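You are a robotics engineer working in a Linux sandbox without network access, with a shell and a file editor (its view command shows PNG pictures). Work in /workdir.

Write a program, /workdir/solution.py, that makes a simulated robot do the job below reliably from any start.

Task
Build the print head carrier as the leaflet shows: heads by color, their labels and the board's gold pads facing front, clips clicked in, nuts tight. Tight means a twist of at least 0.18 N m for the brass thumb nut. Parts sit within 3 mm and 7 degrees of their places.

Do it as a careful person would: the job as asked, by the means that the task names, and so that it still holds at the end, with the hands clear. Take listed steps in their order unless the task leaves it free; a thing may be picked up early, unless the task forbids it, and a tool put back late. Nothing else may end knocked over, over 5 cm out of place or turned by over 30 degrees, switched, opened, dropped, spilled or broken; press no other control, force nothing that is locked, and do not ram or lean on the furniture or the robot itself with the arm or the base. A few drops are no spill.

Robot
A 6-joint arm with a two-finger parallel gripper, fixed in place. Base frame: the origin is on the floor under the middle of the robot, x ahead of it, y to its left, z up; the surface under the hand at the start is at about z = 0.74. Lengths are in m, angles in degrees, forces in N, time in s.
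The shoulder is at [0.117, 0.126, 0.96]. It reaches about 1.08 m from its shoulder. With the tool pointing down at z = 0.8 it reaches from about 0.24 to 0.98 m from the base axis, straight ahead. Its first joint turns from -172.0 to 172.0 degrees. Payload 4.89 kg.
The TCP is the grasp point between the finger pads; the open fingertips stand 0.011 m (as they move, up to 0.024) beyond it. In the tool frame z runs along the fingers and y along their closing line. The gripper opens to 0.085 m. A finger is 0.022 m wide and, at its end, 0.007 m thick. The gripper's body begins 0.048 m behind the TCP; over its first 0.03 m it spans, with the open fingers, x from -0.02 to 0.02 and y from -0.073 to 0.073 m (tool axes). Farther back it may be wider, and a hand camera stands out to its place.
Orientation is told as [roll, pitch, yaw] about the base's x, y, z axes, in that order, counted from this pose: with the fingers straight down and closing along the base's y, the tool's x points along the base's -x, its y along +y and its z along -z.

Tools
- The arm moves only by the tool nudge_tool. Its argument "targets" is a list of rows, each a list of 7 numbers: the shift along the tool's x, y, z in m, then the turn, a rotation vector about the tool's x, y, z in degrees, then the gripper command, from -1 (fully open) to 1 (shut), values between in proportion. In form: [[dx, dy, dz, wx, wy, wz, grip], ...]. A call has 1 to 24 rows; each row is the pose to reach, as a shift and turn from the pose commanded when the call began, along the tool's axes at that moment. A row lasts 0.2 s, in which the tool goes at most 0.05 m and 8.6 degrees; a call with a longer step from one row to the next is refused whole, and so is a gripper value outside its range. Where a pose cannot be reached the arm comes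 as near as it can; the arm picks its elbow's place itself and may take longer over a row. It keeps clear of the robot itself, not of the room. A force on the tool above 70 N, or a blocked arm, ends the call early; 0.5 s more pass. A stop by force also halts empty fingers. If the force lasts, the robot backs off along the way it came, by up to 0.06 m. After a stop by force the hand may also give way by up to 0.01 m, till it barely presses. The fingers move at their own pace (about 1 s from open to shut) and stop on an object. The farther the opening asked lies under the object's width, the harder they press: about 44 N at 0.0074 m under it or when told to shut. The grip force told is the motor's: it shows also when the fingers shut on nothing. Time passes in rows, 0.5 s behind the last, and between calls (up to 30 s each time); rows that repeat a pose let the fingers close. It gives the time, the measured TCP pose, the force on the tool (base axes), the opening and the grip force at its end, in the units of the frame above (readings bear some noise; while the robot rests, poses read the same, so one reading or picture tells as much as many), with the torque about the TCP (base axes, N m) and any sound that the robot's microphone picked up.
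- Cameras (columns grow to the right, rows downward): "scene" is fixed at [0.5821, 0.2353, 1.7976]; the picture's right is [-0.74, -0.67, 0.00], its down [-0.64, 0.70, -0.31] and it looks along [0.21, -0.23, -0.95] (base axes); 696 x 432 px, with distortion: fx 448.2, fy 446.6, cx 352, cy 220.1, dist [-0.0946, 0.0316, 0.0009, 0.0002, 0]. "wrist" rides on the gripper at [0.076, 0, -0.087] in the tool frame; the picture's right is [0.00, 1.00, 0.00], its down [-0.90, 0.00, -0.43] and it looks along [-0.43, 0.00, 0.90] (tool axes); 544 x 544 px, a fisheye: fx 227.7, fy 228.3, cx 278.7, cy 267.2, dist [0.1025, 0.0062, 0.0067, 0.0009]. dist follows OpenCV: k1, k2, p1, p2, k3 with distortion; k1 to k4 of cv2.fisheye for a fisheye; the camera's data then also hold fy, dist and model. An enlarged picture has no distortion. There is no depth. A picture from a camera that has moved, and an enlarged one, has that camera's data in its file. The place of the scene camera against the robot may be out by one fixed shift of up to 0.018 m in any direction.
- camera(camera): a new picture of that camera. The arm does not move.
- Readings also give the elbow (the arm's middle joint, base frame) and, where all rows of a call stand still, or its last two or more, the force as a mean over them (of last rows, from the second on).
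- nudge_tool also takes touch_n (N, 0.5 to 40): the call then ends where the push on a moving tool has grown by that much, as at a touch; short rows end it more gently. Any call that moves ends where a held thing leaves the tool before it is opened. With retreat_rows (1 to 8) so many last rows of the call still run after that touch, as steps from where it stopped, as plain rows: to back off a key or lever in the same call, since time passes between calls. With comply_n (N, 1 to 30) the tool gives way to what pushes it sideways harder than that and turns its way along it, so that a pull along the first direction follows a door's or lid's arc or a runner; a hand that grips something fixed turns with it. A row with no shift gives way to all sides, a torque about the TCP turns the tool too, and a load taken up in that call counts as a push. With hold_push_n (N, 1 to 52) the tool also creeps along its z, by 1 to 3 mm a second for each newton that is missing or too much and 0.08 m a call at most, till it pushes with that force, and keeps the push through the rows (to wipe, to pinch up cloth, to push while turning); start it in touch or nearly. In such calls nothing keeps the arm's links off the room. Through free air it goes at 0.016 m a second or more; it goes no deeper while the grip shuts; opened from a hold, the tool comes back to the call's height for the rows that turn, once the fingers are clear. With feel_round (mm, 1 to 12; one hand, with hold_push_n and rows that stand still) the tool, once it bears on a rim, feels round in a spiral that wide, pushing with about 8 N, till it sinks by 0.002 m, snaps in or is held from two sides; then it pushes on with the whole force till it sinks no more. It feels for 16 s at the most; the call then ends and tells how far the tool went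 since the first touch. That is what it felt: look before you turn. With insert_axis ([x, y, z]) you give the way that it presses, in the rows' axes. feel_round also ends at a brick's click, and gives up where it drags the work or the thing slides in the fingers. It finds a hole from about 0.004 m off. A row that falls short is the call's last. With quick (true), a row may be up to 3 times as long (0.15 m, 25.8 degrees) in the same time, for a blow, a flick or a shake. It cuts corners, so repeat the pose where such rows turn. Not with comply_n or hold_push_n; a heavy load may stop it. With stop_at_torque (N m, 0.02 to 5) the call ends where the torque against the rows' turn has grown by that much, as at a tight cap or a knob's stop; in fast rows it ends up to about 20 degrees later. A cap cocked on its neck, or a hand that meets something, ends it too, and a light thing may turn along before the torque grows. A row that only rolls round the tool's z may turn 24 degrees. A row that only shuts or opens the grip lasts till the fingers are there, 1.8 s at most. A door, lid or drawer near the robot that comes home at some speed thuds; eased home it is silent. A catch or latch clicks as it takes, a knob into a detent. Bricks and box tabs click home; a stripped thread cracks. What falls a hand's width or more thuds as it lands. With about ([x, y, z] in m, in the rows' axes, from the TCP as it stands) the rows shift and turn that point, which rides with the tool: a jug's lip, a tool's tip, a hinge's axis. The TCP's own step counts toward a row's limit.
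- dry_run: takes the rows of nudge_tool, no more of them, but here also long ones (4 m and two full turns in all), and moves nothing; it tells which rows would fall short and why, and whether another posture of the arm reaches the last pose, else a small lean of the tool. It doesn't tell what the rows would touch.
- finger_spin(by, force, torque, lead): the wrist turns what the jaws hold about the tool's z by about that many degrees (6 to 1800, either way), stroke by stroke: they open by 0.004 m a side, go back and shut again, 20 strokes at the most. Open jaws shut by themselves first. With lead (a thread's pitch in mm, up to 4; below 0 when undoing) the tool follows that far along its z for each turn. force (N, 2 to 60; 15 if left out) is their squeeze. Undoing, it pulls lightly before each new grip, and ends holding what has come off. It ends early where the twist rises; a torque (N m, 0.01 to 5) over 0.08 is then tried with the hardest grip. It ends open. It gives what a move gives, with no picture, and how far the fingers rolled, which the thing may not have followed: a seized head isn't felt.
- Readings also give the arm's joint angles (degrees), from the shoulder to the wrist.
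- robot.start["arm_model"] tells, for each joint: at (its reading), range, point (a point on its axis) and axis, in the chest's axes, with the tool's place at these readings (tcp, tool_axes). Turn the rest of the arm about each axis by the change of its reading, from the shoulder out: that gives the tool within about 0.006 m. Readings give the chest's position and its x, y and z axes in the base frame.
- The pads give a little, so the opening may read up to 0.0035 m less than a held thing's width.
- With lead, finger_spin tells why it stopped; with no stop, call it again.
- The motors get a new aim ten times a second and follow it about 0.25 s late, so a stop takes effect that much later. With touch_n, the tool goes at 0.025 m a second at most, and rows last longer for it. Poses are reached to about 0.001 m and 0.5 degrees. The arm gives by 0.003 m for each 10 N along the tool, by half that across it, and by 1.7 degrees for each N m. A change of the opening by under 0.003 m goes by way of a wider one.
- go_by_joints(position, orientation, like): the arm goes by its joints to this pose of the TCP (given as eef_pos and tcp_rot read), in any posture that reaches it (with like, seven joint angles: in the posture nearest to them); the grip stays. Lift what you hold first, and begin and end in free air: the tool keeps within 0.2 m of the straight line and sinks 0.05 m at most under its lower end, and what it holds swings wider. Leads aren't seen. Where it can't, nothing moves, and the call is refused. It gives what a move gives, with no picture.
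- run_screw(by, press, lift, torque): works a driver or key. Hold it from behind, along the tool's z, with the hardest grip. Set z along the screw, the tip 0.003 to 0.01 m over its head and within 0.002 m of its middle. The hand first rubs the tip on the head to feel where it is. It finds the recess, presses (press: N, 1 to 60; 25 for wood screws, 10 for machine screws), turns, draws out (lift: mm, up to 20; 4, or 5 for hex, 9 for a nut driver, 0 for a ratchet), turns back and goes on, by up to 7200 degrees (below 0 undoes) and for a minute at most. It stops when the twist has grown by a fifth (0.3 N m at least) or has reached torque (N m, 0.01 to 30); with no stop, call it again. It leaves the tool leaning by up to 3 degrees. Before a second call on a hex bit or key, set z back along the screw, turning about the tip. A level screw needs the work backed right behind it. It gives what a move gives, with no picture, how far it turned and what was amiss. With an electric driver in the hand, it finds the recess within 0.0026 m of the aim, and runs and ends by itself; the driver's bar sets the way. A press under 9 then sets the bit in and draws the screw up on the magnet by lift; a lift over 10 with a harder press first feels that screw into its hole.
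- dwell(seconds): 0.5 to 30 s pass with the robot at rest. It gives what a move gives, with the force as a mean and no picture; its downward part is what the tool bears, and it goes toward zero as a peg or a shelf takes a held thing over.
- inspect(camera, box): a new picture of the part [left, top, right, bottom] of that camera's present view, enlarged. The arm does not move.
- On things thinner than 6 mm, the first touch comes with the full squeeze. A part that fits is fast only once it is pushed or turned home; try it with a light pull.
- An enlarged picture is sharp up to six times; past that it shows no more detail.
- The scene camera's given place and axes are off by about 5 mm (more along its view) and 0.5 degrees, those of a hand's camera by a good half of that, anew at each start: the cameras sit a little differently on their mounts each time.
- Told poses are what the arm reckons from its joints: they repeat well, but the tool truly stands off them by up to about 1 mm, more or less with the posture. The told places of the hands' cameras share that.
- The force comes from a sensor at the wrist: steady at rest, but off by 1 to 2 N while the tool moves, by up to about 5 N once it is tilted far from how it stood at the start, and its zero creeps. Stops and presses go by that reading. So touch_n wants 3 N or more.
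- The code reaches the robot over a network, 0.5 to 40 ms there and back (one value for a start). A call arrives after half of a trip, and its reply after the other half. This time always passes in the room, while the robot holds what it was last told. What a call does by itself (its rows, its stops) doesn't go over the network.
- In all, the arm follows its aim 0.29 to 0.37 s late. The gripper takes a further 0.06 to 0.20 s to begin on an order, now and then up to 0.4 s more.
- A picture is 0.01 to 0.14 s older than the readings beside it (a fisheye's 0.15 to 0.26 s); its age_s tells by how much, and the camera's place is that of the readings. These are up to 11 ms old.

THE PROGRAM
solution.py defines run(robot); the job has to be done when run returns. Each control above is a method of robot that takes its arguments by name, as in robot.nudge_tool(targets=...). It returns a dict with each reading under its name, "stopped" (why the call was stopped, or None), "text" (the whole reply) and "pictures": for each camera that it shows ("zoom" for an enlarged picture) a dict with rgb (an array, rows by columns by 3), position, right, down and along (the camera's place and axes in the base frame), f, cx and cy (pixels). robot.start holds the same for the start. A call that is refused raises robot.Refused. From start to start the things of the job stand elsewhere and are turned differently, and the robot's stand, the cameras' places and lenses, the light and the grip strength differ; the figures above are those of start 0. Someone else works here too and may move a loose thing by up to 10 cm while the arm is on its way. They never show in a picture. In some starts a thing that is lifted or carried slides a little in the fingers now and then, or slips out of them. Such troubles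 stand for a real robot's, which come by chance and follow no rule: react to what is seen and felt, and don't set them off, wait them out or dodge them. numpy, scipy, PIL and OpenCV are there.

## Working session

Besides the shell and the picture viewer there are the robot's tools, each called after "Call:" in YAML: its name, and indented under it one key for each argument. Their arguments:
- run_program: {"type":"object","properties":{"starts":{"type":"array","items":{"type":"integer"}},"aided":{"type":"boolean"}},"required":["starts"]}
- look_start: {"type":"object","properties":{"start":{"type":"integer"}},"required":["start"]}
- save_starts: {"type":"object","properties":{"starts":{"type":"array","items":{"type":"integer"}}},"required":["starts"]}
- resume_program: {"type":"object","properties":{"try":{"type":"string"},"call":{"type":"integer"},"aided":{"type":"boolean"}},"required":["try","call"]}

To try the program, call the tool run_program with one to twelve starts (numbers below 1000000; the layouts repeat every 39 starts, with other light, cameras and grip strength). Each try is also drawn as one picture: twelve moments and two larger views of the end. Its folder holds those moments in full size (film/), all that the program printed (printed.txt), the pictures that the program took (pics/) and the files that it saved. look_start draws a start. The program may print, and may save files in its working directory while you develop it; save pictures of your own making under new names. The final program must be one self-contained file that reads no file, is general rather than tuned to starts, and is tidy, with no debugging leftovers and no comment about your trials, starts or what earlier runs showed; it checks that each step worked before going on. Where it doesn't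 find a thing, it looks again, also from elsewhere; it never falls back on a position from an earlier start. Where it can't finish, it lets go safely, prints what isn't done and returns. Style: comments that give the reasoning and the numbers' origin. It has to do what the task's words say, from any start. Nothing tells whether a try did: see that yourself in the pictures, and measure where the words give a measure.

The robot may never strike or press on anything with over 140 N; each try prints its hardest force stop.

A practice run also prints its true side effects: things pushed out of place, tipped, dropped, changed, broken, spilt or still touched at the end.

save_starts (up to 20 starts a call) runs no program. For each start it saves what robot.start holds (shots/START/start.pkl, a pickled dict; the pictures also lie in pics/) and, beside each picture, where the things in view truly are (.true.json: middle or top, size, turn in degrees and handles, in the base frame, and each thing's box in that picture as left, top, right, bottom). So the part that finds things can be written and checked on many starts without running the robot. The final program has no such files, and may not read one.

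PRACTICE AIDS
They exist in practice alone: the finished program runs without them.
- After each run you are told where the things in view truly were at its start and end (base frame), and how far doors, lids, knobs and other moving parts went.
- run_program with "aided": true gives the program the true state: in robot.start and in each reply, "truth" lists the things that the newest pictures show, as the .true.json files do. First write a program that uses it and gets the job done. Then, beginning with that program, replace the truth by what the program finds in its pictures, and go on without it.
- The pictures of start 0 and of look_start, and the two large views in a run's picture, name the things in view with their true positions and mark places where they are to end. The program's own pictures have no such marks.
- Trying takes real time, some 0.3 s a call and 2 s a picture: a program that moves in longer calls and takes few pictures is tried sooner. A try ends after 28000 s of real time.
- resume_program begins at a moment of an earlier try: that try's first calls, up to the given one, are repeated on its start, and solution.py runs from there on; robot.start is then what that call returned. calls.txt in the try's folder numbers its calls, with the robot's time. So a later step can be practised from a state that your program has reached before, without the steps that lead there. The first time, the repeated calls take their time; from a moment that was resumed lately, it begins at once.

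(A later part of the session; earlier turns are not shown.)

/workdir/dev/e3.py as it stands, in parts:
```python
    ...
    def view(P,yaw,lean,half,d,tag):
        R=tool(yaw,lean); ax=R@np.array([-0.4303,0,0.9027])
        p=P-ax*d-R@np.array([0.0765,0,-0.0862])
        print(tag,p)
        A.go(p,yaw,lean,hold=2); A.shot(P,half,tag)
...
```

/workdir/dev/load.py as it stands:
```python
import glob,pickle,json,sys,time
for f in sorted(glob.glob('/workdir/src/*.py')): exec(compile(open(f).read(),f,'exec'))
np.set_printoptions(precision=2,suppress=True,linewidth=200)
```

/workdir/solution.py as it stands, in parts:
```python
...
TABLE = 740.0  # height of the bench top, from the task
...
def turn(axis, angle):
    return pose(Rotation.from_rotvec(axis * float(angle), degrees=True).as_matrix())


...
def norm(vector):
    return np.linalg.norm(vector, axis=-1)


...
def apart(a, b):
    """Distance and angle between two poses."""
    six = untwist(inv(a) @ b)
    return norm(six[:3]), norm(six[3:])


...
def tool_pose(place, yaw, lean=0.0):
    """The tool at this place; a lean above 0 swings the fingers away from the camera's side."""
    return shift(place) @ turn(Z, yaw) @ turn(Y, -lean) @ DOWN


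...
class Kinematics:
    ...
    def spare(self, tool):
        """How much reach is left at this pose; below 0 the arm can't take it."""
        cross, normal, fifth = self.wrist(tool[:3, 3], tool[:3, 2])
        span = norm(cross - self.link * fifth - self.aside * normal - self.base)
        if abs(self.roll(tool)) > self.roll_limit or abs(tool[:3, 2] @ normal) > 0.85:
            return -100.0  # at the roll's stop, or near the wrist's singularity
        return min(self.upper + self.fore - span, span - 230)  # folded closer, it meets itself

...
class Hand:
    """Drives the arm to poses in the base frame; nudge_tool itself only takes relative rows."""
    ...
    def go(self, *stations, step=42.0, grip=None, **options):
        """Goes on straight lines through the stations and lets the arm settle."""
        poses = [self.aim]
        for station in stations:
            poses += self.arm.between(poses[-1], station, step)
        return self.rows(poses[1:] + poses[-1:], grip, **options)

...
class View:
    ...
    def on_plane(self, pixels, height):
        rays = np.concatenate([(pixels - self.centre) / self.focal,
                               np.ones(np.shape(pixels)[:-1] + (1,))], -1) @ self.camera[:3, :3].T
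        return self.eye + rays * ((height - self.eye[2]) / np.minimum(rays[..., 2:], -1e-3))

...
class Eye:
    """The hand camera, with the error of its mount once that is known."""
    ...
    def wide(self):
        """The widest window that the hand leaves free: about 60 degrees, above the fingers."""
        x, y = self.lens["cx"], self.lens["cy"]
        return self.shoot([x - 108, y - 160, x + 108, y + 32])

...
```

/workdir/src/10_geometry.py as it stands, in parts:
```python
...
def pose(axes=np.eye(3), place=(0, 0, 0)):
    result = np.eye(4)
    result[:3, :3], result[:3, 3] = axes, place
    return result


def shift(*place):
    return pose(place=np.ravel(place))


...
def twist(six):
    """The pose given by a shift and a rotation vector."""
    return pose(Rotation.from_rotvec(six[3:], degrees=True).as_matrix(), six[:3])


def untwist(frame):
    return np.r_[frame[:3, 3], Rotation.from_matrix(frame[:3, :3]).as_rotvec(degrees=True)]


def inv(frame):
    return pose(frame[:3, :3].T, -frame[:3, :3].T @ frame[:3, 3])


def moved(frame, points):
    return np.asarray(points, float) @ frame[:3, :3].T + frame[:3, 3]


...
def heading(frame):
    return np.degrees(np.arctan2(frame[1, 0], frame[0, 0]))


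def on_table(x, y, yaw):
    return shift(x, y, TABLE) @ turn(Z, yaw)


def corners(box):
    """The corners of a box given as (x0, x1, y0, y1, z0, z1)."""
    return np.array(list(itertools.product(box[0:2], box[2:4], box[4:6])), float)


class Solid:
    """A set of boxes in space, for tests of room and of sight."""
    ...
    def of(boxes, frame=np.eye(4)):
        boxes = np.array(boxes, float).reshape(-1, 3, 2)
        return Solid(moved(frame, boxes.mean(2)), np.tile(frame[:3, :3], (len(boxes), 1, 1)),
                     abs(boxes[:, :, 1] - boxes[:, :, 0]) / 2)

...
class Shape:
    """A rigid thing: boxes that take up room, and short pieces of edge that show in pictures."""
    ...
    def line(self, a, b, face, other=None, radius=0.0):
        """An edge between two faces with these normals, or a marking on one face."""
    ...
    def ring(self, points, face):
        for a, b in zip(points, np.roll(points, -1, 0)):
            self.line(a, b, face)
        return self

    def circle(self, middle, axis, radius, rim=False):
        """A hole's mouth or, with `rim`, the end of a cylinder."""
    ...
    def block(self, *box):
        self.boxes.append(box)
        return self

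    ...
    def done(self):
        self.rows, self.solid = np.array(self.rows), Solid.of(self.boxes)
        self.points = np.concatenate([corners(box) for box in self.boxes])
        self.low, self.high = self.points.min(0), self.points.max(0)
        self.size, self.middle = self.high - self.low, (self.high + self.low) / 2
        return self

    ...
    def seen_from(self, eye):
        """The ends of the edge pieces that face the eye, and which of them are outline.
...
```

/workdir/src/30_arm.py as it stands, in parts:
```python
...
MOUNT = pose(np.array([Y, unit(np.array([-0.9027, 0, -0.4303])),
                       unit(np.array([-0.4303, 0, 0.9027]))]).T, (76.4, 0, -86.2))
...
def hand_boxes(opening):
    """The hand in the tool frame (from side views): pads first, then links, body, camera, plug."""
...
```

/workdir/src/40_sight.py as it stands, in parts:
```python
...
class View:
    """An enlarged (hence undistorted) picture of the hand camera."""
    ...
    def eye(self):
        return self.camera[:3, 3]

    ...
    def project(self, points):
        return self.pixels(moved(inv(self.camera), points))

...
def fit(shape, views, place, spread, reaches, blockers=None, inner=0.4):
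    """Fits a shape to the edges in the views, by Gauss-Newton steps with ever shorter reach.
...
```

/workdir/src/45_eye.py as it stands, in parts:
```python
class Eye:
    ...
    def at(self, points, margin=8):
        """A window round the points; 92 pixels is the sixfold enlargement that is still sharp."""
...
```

View /workdir/dev/m.png

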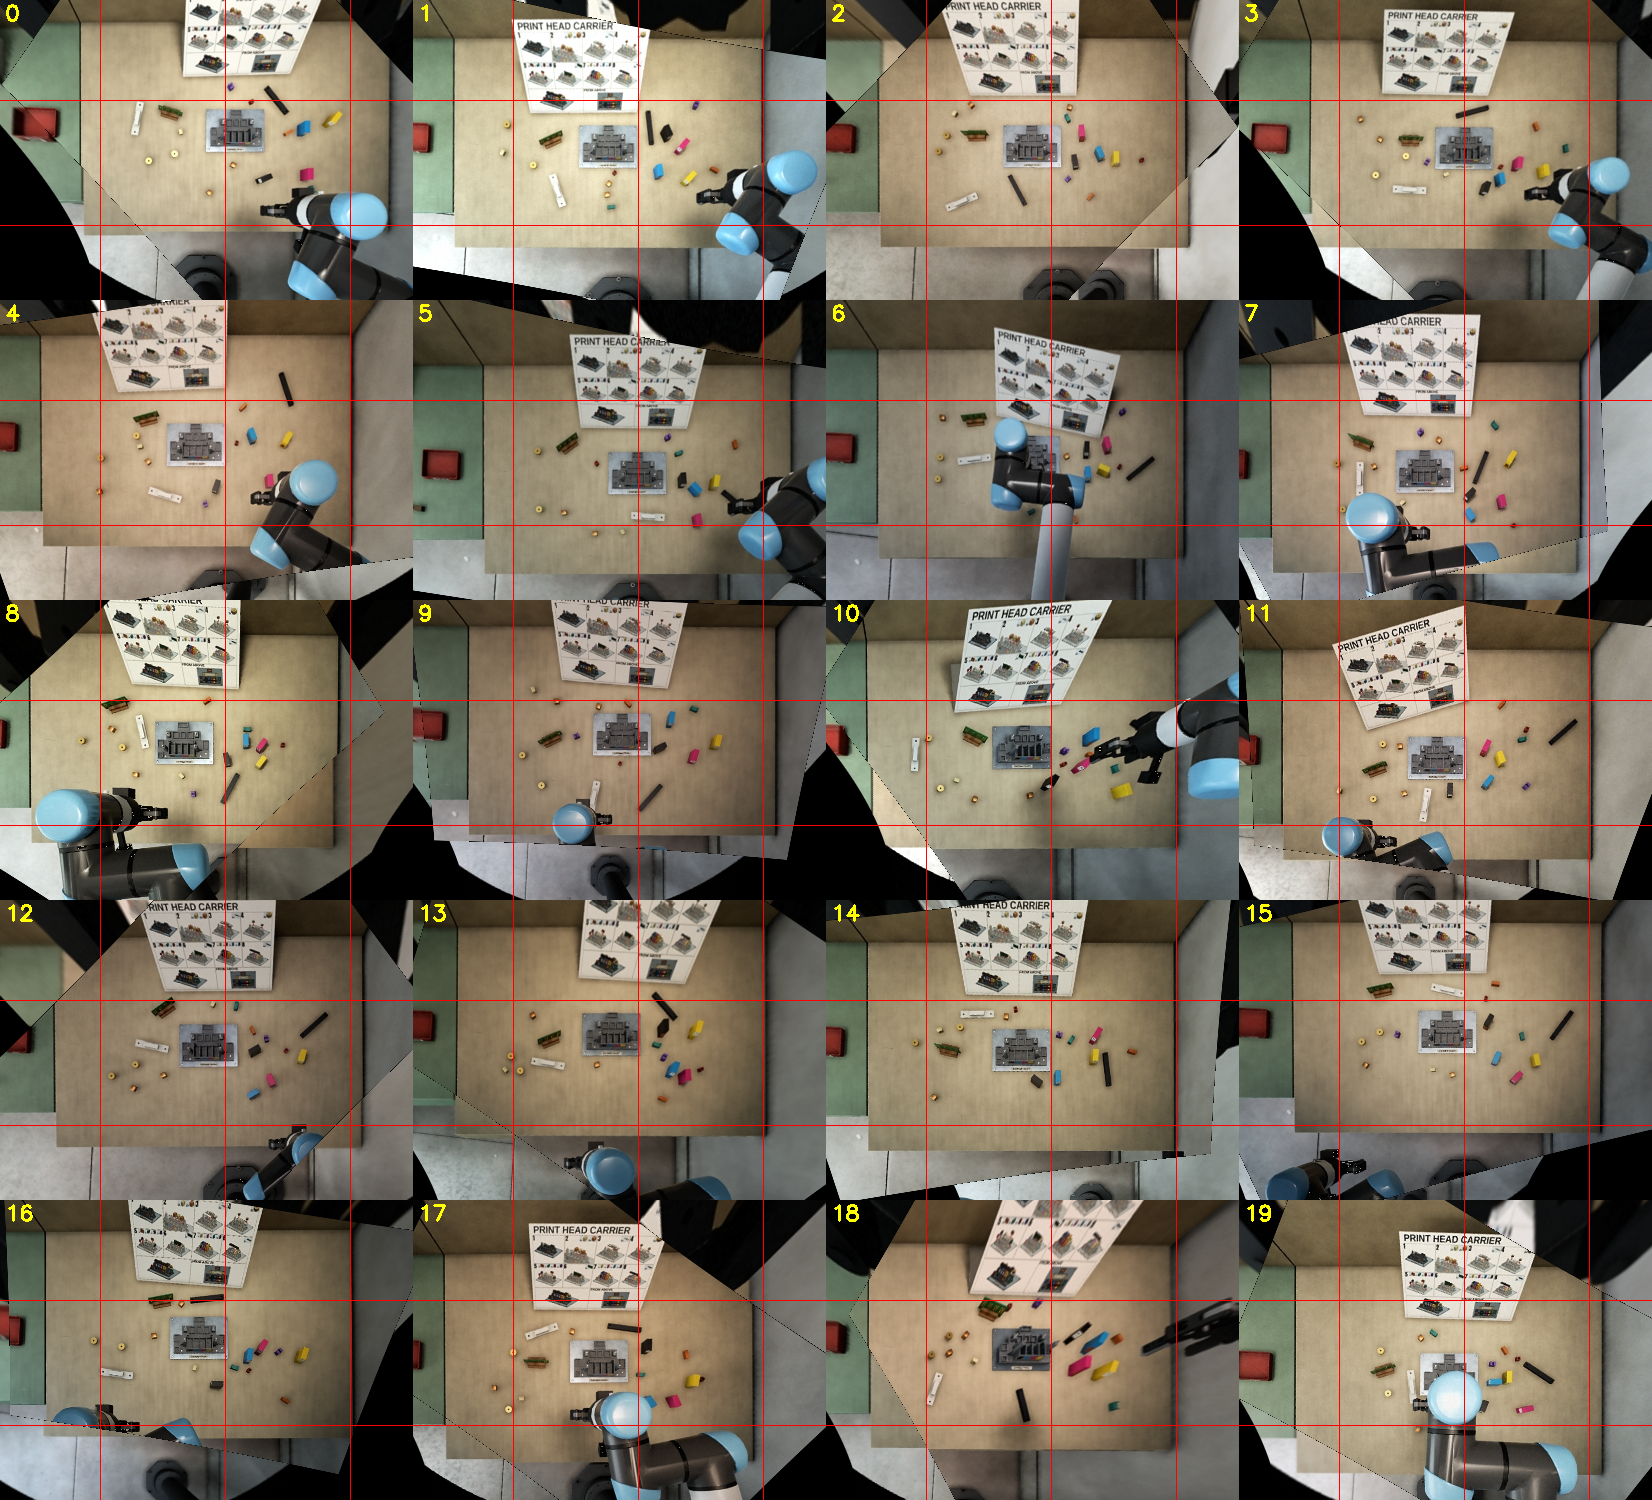

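```bash
cd /workdir; python3 - <<'E'
exec(open('dev/load.py').read())
L=pickle.load(open('runs/005_start5/log.pkl','rb'))
TR={}
for t in json.load(open('shots/5/pics/000_scene.true.json'))['things']: TR.setdefault(t['name'],t)
fix=twist([4.6,0.25,-3.2,0,0,0])
def ortho(name,idx,origin,u,v,w,h,sc=8):
    T=on_table(*np.array(TR[name]['centre'][:2])*1000,TR[name]['yaw'])
    V=View(L[idx]['pic'],None,85);V.camera=V.told@fix
    print(name,idx,moved(inv(T),V.eye))
    a=np.arange(-w/2,w/2,1/sc);b=np.arange(h,-4,-1/sc)
    P=origin+a[None,:,None]*u+b[:,None,None]*v
    im=cv2.remap(V.rgb,V.project(moved(T,P)).astype(np.float32),None,cv2.INTER_LINEAR)
    im=(255*(im/255.)**0.6).astype(np.uint8)[...,::-1].copy()
    for k in range(0,h,10): cv2.line(im,(0,int((h-k)*sc)),(im.shape[1],int((h-k)*sc)),(255,255,255),1)
    for k in range(-int(w/20)*10,int(w/2),10): cv2.line(im,(int((k+w/2)*sc),0),(int((k+w/2)*sc),im.shape[0]),(255,255,255),1)
    return cv2.copyMakeBorder(im,0,560-im.shape[0],0,0,0)
def side(name,idx,d,w,h,axis):
    T=on_table(*np.array(TR[name]['centre'][:2])*1000,TR[name]['yaw']);e=moved(inv(T),View(L[idx]['pic'],None,85).eye)
    if axis=='y': s=np.sign(e[1]);return ortho(name,idx,s*d*Y,-s*X,Z,w,h)
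    s=np.sign(e[0]);return ortho(name,idx,s*d*X,s*Y,Z,w,h)
r1=np.hstack([side('contact board',12,1,104,60,'y'),side('contact board',14,1,104,60,'y')])
r2=np.hstack([side('contact board',13,35,50,30,'x'),side('black print head',36,22,30,66,'y'),side('black print head',38,22,30,66,'y'),side('bearing cover',8,8,70,22,'y'),side('bearing cover',9,27,28,22,'x')])
cv2.imwrite('dev/m.png',np.vstack([r1,r2]))
# leaflet: triangulate corners from scene+wrist is coarse; use survey views
print([ (l['tag']) for l in L[8:12]])
E
```

```text
contact board 12 [-62.01 116.71 184.39]
contact board 14 [  62.27 -117.88  184.11]
contact board 13 [-117.57  -63.02  183.79]
black print head 36 [-62.3  116.1  184.12]
black print head 38 [  62.81 -117.42  183.8 ]
bearing cover 8 [117.51  62.03 184.61]
bearing cover 9 [  62.92 -117.46  183.89]
['bearing cover', 'bearing cover', 'bearing cover', 'bearing cover']
```

View /workdir/dev/m.png

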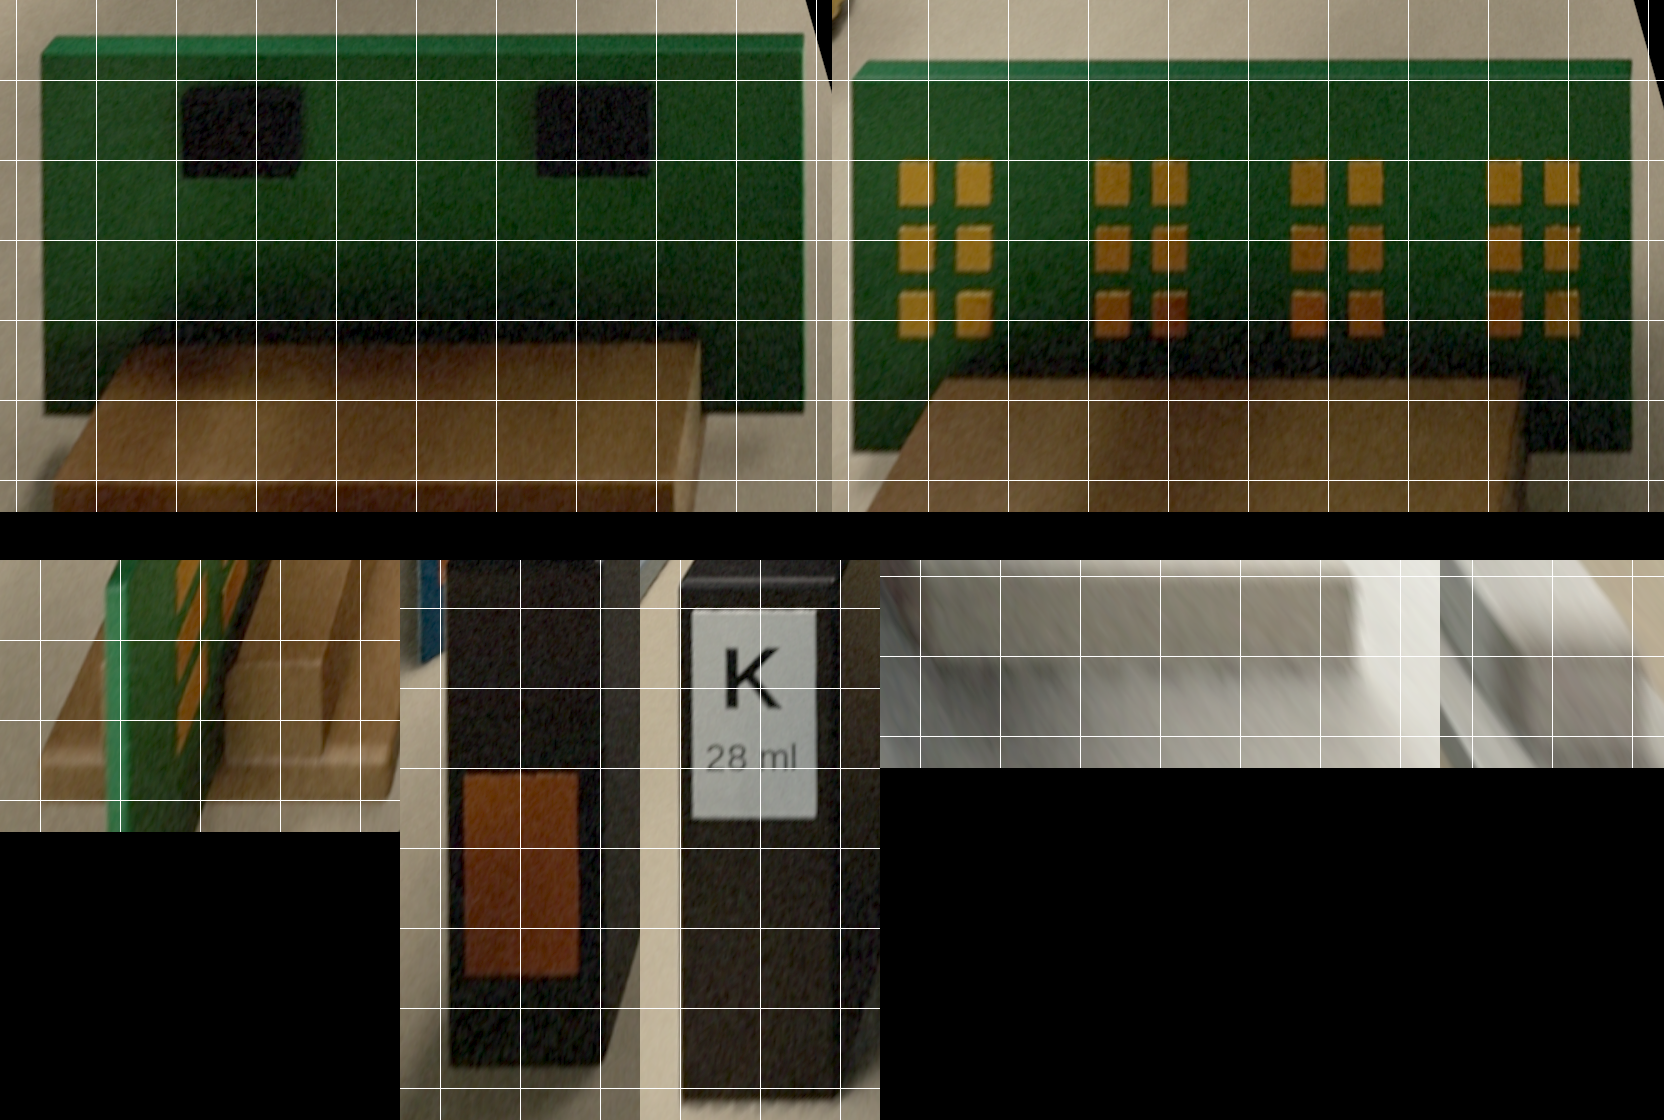

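```bash
cd /workdir
cat > src/20_things.py <<'E'
# ---------------------------------------------------------------------------
# The carrier and its parts, as measured in close-up pictures.
# Carrier frame: x to the right seen from the front, y to the back, z up from the bench.
# Part frame: the origin is the middle of the underside; the axes are the carrier's once fitted.
# ---------------------------------------------------------------------------

DECK, RIM, BAY_RIM, BLOCK_TOP, STUD_TIP, POST_TOP, PIN_TIP = 24.9, 33.5, 58.7, 44.9, 58, 88.9, 98
PLAY = 0.35  # between a part and each wall of its pocket
PATCHES = {"black": -36, "cyan": -12, "magenta": 12, "yellow": 36}  # x of each head's bay
PATCH_Y, PATCH_Z = -59.6, 45.0  # the colour patches on the bays' front wall


def centred(x, y, low, high, at=(0, 0)):
    return at[0] - x / 2, at[0] + x / 2, at[1] - y / 2, at[1] + y / 2, low, high


def rectangle(box):
    """The corners, in turn, of a box that is flat along one axis."""
    points = np.unique(corners(box), axis=0)
    return points[[0, 1, 3, 2]]


class Kind:
    """What is known about one kind of part.

    hold: the box that the pads squeeze.
    tips: how high the fingertips stay over its underside when it is fitted, and on the bench.
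    turns: the turns about z after which it looks and fits the same.
    marks: flat patches that tell its sides apart, as (box, outward normal, colour).
    """

    def __init__(self, name, colour, shape, hold, tips, turns=(0, 180), marks=()):
        self.name, self.colour, self.shape, self.hold = name, colour, shape.done(), hold
        self.tips, self.turns, self.marks = tips, turns, marks


def bored_block(name, colour, length, radius):
    """A bearing or the felt: 20 by 20, with the rod's bore above its middle."""
    body = centred(length, 20, 0, 20)
    shape = Shape(3).box(*body, radius=radius)
    for s in (1, -1):
        shape.circle(np.array([s * length / 2, 0, 13.5]), s * X, 4.35)
    return Kind(name, colour, shape, body, (10.5, 3), marks=[
        (centred(0, 5, 11, 16, (s * length / 2, 0)), s * X, "hole") for s in (1, -1)])


def pronged_clip(name, colour, x, y, shoulder, top, prong):
    shape = Shape(3).box(*centred(x, y, 0, shoulder), radius=0.8)
    for s in (1, -1):
        shape.box(*centred(x, prong, shoulder, top, (0, s * (y - prong) / 2)), radius=0.8, foot=False)
    return Kind(name, colour, shape, centred(x, y, 0, top), (10.5, 3))


def holed(shape, pitch, radius, top):
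    for x in {pitch / 2, -pitch / 2}:
        shape.circle(np.array([x, 0, top]), Z, radius).circle(x * X, -Z, radius)
    return shape


def print_head(colour):
    body = centred(20, 44, 0, 64)
    # Its fingertips stay above the board, which stands right behind the heads.
    return Kind(colour + " print head", colour, Shape(5).box(*body, radius=0.8), body, (48, 30), (0,),
                [(centred(14, 0, 36, 60, (0, -22)), -Y, "white"),
                 (centred(12, 0, 13, 35, (0, 22)), Y, "orange")])


BEARING = bored_block("rod bearing", "bronze", 18, 0.9)
FELT = bored_block("oil felt", "felt", 14, 1.2)
COVER = Kind("bearing cover", "white",
             holed(Shape(6).box(*centred(132, 28, 0, 6), radius=0.5)
                   .box(*centred(56, 16, 6, 18), radius=1, foot=False), 108, 3.5, 6),
             centred(56, 16, 6, 18), (7.5, 7.5))
# The knurled body stands 3 mm clear of the bench; three turned boxes stand in for its roundness.
NUT = Kind("brass thumb nut", "brass",
           holed(Shape(3).block(*centred(24, 9, 3, 16)).block(*centred(9, 24, 3, 16))
                 .block(*centred(18, 18, 3, 16)).block(*centred(10, 10, 0, 3))
                 .circle(16 * Z, Z, 12.8, rim=True), 0, 3.25, 16),
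           centred(25.6, 25.6, 3, 16), (7, 3), tuple(range(0, 360, 30)))
ANCHOR = Kind("belt anchor", "orange", Shape(3).box(*centred(32, 12, 0, 21), radius=0.8),
              centred(32, 12, 0, 21), (10.5, 3))
CLAMP = pronged_clip("cable clamp", "teal", 14, 30, 18, 24, 4)
FORK = pronged_clip("encoder fork", "purple", 16, 22, 17, 27, 8)
SENSOR = Kind("line sensor", "red",
              Shape(3).box(*centred(14, 14, 0, 24), radius=0.8).block(*centred(6, 6, 24, 27.5)),
              centred(14, 14, 0, 24), (10.5, 3), (0, 90, 180, 270), [(centred(5, 5, 26, 26), Z, "black")])
BOARD = Kind("contact board", "green", Shape(5).box(*centred(96, 2, 0, 46), radius=0.3),
             centred(96, 2, 0, 46), (33, 30), (0,),
             [(centred(3, 0, z - 2, z + 2, (x + dx, -1)), -Y, "brass")
              for x in PATCHES.values() for dx in (-3.5, 3.5) for z in (25, 33)]
             + [(centred(12, 0, 31, 39, (x, 2)), Y, "black") for x in (-22, 22)])
HEADS = [print_head(colour) for colour in PATCHES]
LATCH = Kind("latch bar", "black", holed(Shape(6).box(*centred(132, 18, 0, 15), radius=0.6), 116, 3.6, 15),
             centred(132, 18, 0, 15), (3, 3))
# The board's wooden stand, in the frame of the board that stands in it.
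STAND = Shape().box(*centred(70, 44, -6, 0)).box(*centred(70, 27, 0, 12)).done()


class Seat:
    """Where a part belongs, how far over that it first meets its guide, and whether it clicks."""

    def __init__(self, kind, x, y, z=DECK, mouth=RIM, clicks=False):
        self.kind, self.frame, self.entry, self.clicks = kind, shift(x, y, z), mouth - z, clicks


# In the leaflet's order.
SEATS = ([Seat(BEARING, -28, 24), Seat(FELT, 0, 24), Seat(BEARING, 28, 24),
          Seat(COVER, 0, 24, BLOCK_TOP, STUD_TIP)]
         + [Seat(NUT, x, 24, BLOCK_TOP + 6, STUD_TIP) for x in (-54, 54)]
         + [Seat(ANCHOR, 0, 64, clicks=True), Seat(CLAMP, 86, -14, clicks=True),
            Seat(SENSOR, -86, -52, clicks=True), Seat(FORK, -86, -8, clicks=True),
            Seat(BOARD, 0, -7, mouth=56.8)]
         + [Seat(kind, PATCHES[kind.colour], -34, mouth=BAY_RIM) for kind in HEADS]
         + [Seat(LATCH, 0, -34, POST_TOP, PIN_TIP, clicks=True)])


def carrier_shape(fine):
    """The carrier. Its rims have edges only 1.5 mm apart, so a first, rough fit leaves them out."""
    shape = Shape(7).box(*centred(229.4, 167.4, 0, 7), radius=1)
    for box in ((-100, 100, -64, 6), (-66, 66, 6, 42), (-22, 22, 42, 76)):
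        shape.ring(rectangle((*box, DECK, DECK)), Z).block(*box, DECK - 4, DECK)
    shape.ring(rectangle((-40, 40, -81, -69, 7, 7)), Z)  # the label
    for x in PATCHES.values():
        shape.ring(rectangle(centred(18, 0, PATCH_Z - 8.2, PATCH_Z + 8.2, (x, PATCH_Y))), -Y)
    for s in (1, -1):
        shape.box(*centred(10, 14, DECK, POST_TOP, (58 * s, -34)), radius=0.8, foot=False)
        shape.box(*centred(14, 20, DECK, BLOCK_TOP, (54 * s, 24)), radius=0.8, foot=False)
        shape.block(*centred(6, 6, POST_TOP, PIN_TIP, (58 * s, -34)))
        shape.block(*centred(6, 6, BLOCK_TOP, STUD_TIP, (54 * s, 24)))
        shape.block(*centred(10, 3, DECK, 45, (68 * s, -34)))  # the post's rib
        shape.block(*centred(9, 10.2, DECK, 56.8, (47 * s, -7)))  # the board's guide
    shape.block(-51, 51, -59.3, -56.4, DECK, BAY_RIM).block(-49, 49, -11.6, -9, DECK, RIM - 1)
    for x in range(-48, 49, 24):
        shape.block(*centred(3.3, 44.7, DECK, BAY_RIM - 1, (x, -34)))
    for seat in SEATS:
        if seat.entry == RIM - DECK:
            (x, y), at = seat.kind.shape.size[:2] + 2 * PLAY, seat.frame[:2, 3]
            for s in (1, -1):  # walls 3 mm thick, chamfered by 1.4 mm inside
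                shape.block(*centred(3, y + 6, DECK, RIM - 0.5, at + [s * (x + 3) / 2, 0]))
                shape.block(*centred(x + 6, 3, DECK, RIM - 0.5, at + [0, s * (y + 3) / 2]))
            for grown, z in ((6, RIM), (2.8, RIM), (0, RIM - 1.4)) if fine else ():
                shape.ring(rectangle(centred(x + grown, y + grown, z, z, at)), Z)
    return shape.done()


ROUGH_CARRIER, CARRIER = carrier_shape(False), carrier_shape(True)


E
cat > dev/t3.py <<'E'
exec(open('dev/load.py').read())
def draw(view,shape,frame,col=(0,255,0),im=None):
    if im is None: im=(255*(view.rgb/255.)**0.7).astype(np.uint8)[...,::-1].copy()
    e,o=shape.seen_from(moved(inv(frame),view.eye))
    for a,b in view.project(moved(frame,e)):
        cv2.line(im,tuple(int(x) for x in np.clip(a,-999,2000)*8),tuple(int(x) for x in np.clip(b,-999,2000)*8),col,1,cv2.LINE_AA,3)
    return im
if __name__=='__main__':
  L=pickle.load(open('runs/004_start1/log.pkl','rb'))
  for sel in ([1,3,7,8],[0,3,7,4],[0,1,3,4,5,7,8]):
    V=[View(L[i]['pic'],pose(L[i]['R'],L[i]['p']*1000),85) for i in sel]
    C=on_table(811,113,-88.5);E=np.eye(4);n=len(V)
    t0=time.time()
    for shape,reaches,js in((ROUGH_CARRIER,[6,5,4,3,2,1.5,1],.2),(CARRIER,[.7,.6,.5],.2)):
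        def place(v,k): return shift(v[9+3*k:12+3*k])@inv(V[k].told@E@twist(v[3:9]))@C@twist([v[0],v[1],0,0,0,v[2]])
        B=[Solid.of(hand_boxes(85),inv(MOUNT@E)) for v in V]
        v,s=fit(shape,V,place,[5,5,3,4,4,4,.5,.5,.5]+[js]*3*n,reaches,B,1)
        C=C@twist([v[0],v[1],0,0,0,v[2]]);E=E@twist(v[3:9]);print(C[:2,3],heading(C),untwist(E),s,v[9:].std(),time.time()-t0)
  for w in V: w.camera=w.told@E
  cv2.imwrite('dev/m.png',np.hstack([draw(V[k],CARRIER,C) for k in(1,2,6)]))
E
python3 dev/t3.py
```

```text
[811. 113.] -88.5 [0. 0. 0. 0. 0. 0.] 0.0 0.0 0.02020120620727539
[811. 113.] -88.5 [0. 0. 0. 0. 0. 0.] 0.0 0.0 0.046151161193847656
[811. 113.] -88.5 [0. 0. 0. 0. 0. 0.] 0.0 0.0 0.019022226333618164
[811. 113.] -88.5 [0. 0. 0. 0. 0. 0.] 0.0 0.0 0.04463601112365723
[811. 113.] -88.5 [0. 0. 0. 0. 0. 0.] 0.0 0.0 0.03330659866333008
[811. 113.] -88.5 [0. 0. 0. 0. 0. 0.] 0.0 0.0 0.0782465934753418
```

View /workdir/dev/m.png

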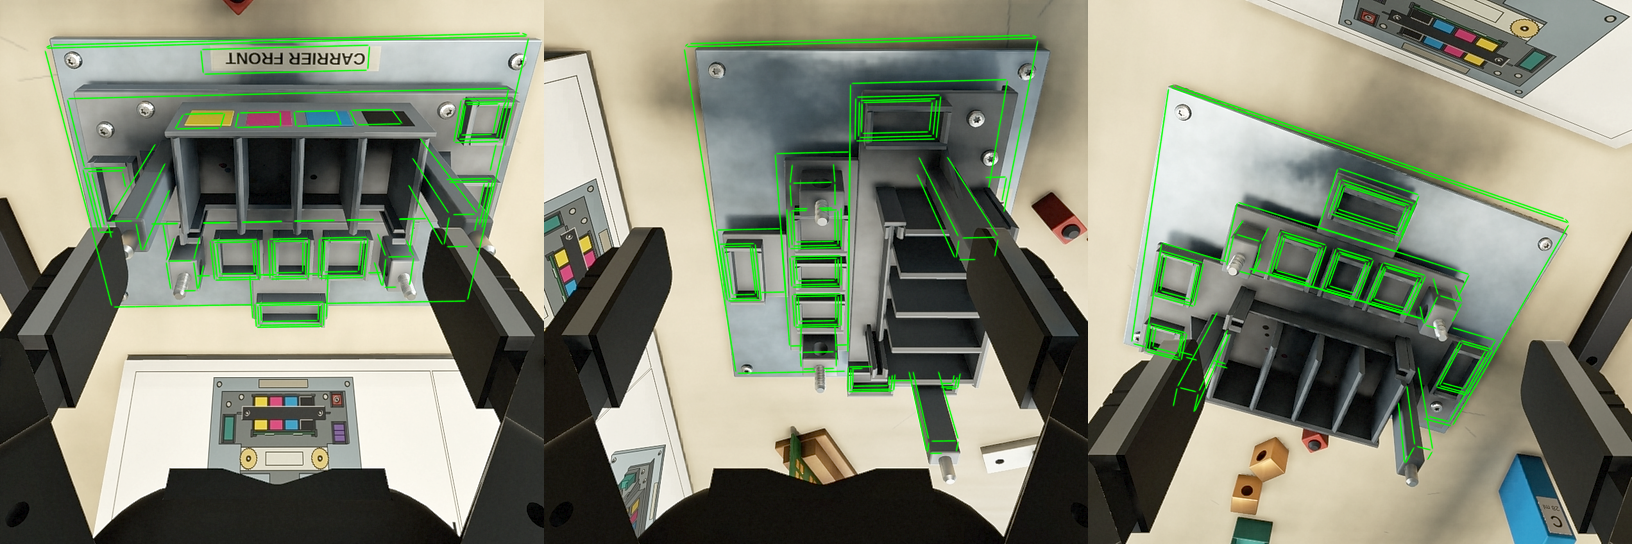

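```bash
cd /workdir; sed -i 's/Solid.of(hand_boxes(85),inv/Solid.of(hand_boxes(85)[:11],inv/' dev/t3.py; python3 dev/t3.py
```

```text
[808.93 115.42] -89.98074794024281 [-0.82 -1.97  2.21 -0.03  0.11 -0.13] 0.8534659018584522 0.19983524652195442 0.32167840003967285
[808.83 115.33] -89.88282710498984 [-1.16 -2.03  2.2  -0.02  0.18 -0.21] 0.8760829207920792 0.1703604749870147 0.4910590648651123
[809.08 115.54] -90.25093650662487 [-0.01 -1.32  1.87  0.13 -0.07  0.07] 0.8693065493125615 0.1575664727949159 0.2710099220275879
[808.97 115.42] -90.20566177333643 [ 0.09 -1.24  1.77  0.18 -0.09  0.02] 0.8520379440278442 0.09701253103151998 0.40567636489868164
[808.95 115.46] -90.18447562886563 [-0.38 -1.57  2.01  0.06  0.03  0.04] 0.8710252147609905 0.20752760373829843 0.4893193244934082
[808.87 115.41] -90.1698663668285 [-0.35 -1.5   1.92  0.09  0.02  0.02] 0.8740569308585646 0.14475740087942005 0.73844313621521
```

View /workdir/dev/m.png

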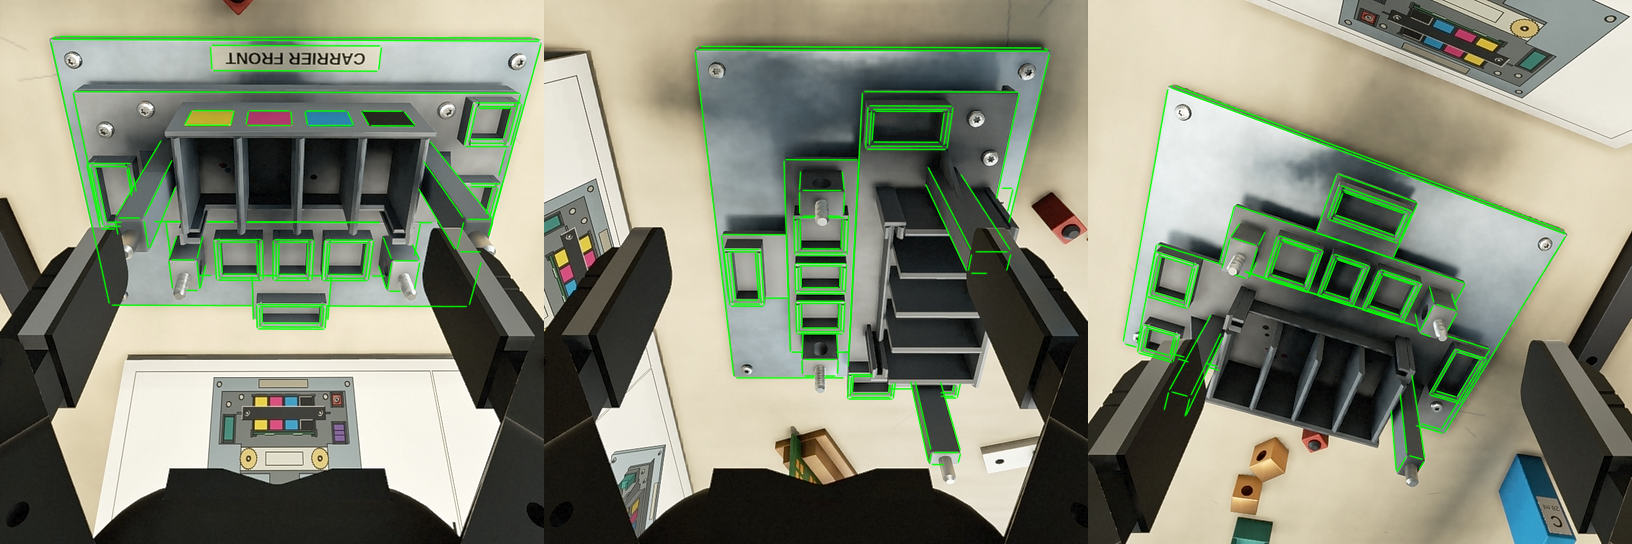

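```bash
cd /workdir; cat > dev/e6.py <<'E'
import pickle,time
np.set_printoptions(precision=2,suppress=True,linewidth=200)
def rec(v,tag,hand): return dict(rgb=v.rgb,f=v.focal,c=v.centre,told=v.told,tool=v.tool,measured=hand.measured,tag=tag,opening=v.opening)
def find_carrier(view):
    hsv=cv2.cvtColor(view.rgb,cv2.COLOR_RGB2HSV).astype(int);h,s=hsv[...,0],hsv[...,1]
    spots=[]
    for m in((h>90)&(h<110)&(s>130),(h>158)&(h<176)&(s>130)):
        n,lab,st,cen=cv2.connectedComponentsWithStats((m&(hsv[...,2]>40)).astype(np.uint8))
        spots.append(view.on_plane(cen[1:][st[1:,4]>15],TABLE+PATCH_Z))
    best=(0,None)
    for c in spots[0]:
        for m in spots[1]:
            if abs(norm(m-c)-24)<5:
                for dy in(0,-3,3):
                    C=on_table(*((m+c)/2)[:2],np.degrees(np.arctan2((m-c)[1],(m-c)[0]))+dy)@shift(0,-PATCH_Y,0)
                    fl=lambda v:twist([v[0],v[1],v[3],0,0,v[2]])
                    v,sup=fit(ROUGH_CARRIER,[view],lambda v,k:inv(view.camera)@C@fl(v),[5,5,4,3],[8,6,4,3,2,1.5],None,1)
                    if sup>best[0]: best=(sup,C@fl(v*[1,1,1,0]))
    return best
def run(robot):
    hand=Hand(robot);eye=Eye(hand);log=[]
    hand.go(tool_pose([660,90,TABLE+310],0,14))
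    v=eye.wide();log.append(rec(v,'lookout',hand))
    sup,C=find_carrier(v);print('carrier',sup,C[:3,3],heading(C))
    V=[]
    for yaw,(x,y) in((0,(0,-25)),(80,(30,0)),(155,(0,10)),(-80,(-30,0)),(-150,(0,10))):
        T=tool_pose(moved(C,[x,y,150]),yaw)
        if hand.arm.spare(T)<5: print('skip',yaw,hand.arm.spare(T));continue
        if not hand.go(T): print(hand.reply['text'])
        V.append(eye.at(moved(C,corners((-105,105,-75,75,7,25))),0));log.append(rec(V[-1],'cal',hand))
    E=np.eye(4);n=len(V)
    for shape,reaches,js in((ROUGH_CARRIER,[8,6,5,4,3,2,1.5,1],.2),(CARRIER,[.7,.6,.5],.2)):
        def place(v,k): return shift(v[9+3*k:12+3*k])@inv(V[k].told@E@twist(v[3:9]))@C@twist([v[0],v[1],0,0,0,v[2]])
        B=[Solid.of(hand_boxes(85)[:11],inv(MOUNT@E)) for v in V]
        v,s=fit(shape,V,place,[5,5,3,4,4,4,.5,.5,.5]+[js]*3*n,reaches,B,1)
        C=C@twist([v[0],v[1],0,0,0,v[2]]);E=E@twist(v[3:9]);print(C[:2,3],heading(C),untwist(E),s,v[9:].std())
    eye.error=E
    hand.go(tool_pose(moved(C,[0,-100,310]),0))
    for ys,y,lean in(((380,130,-130,-380),-170,0),((-400,-200,0,200,380),20,10)):
        for x in ys:
            p=moved(C,[x,y,310]);yaw=np.degrees(np.arctan2(p[1],p[0]-60))*0.5
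            T=tool_pose(p,yaw,lean)
            while hand.arm.spare(T)<10: T=shift(-5,0,0)@T@turn(Y,-0.5)
            if not hand.go(T) or apart(T,hand.measured)[0]>3: print(x,y,hand.reply['text'])
            log.append(rec(eye.wide(),'survey',hand))
    pickle.dump(dict(log=log,C=C,E=E),open('log.pkl','wb'))
E
cat src/*.py dev/e6.py > solution.py
```

```text
(no output)
```

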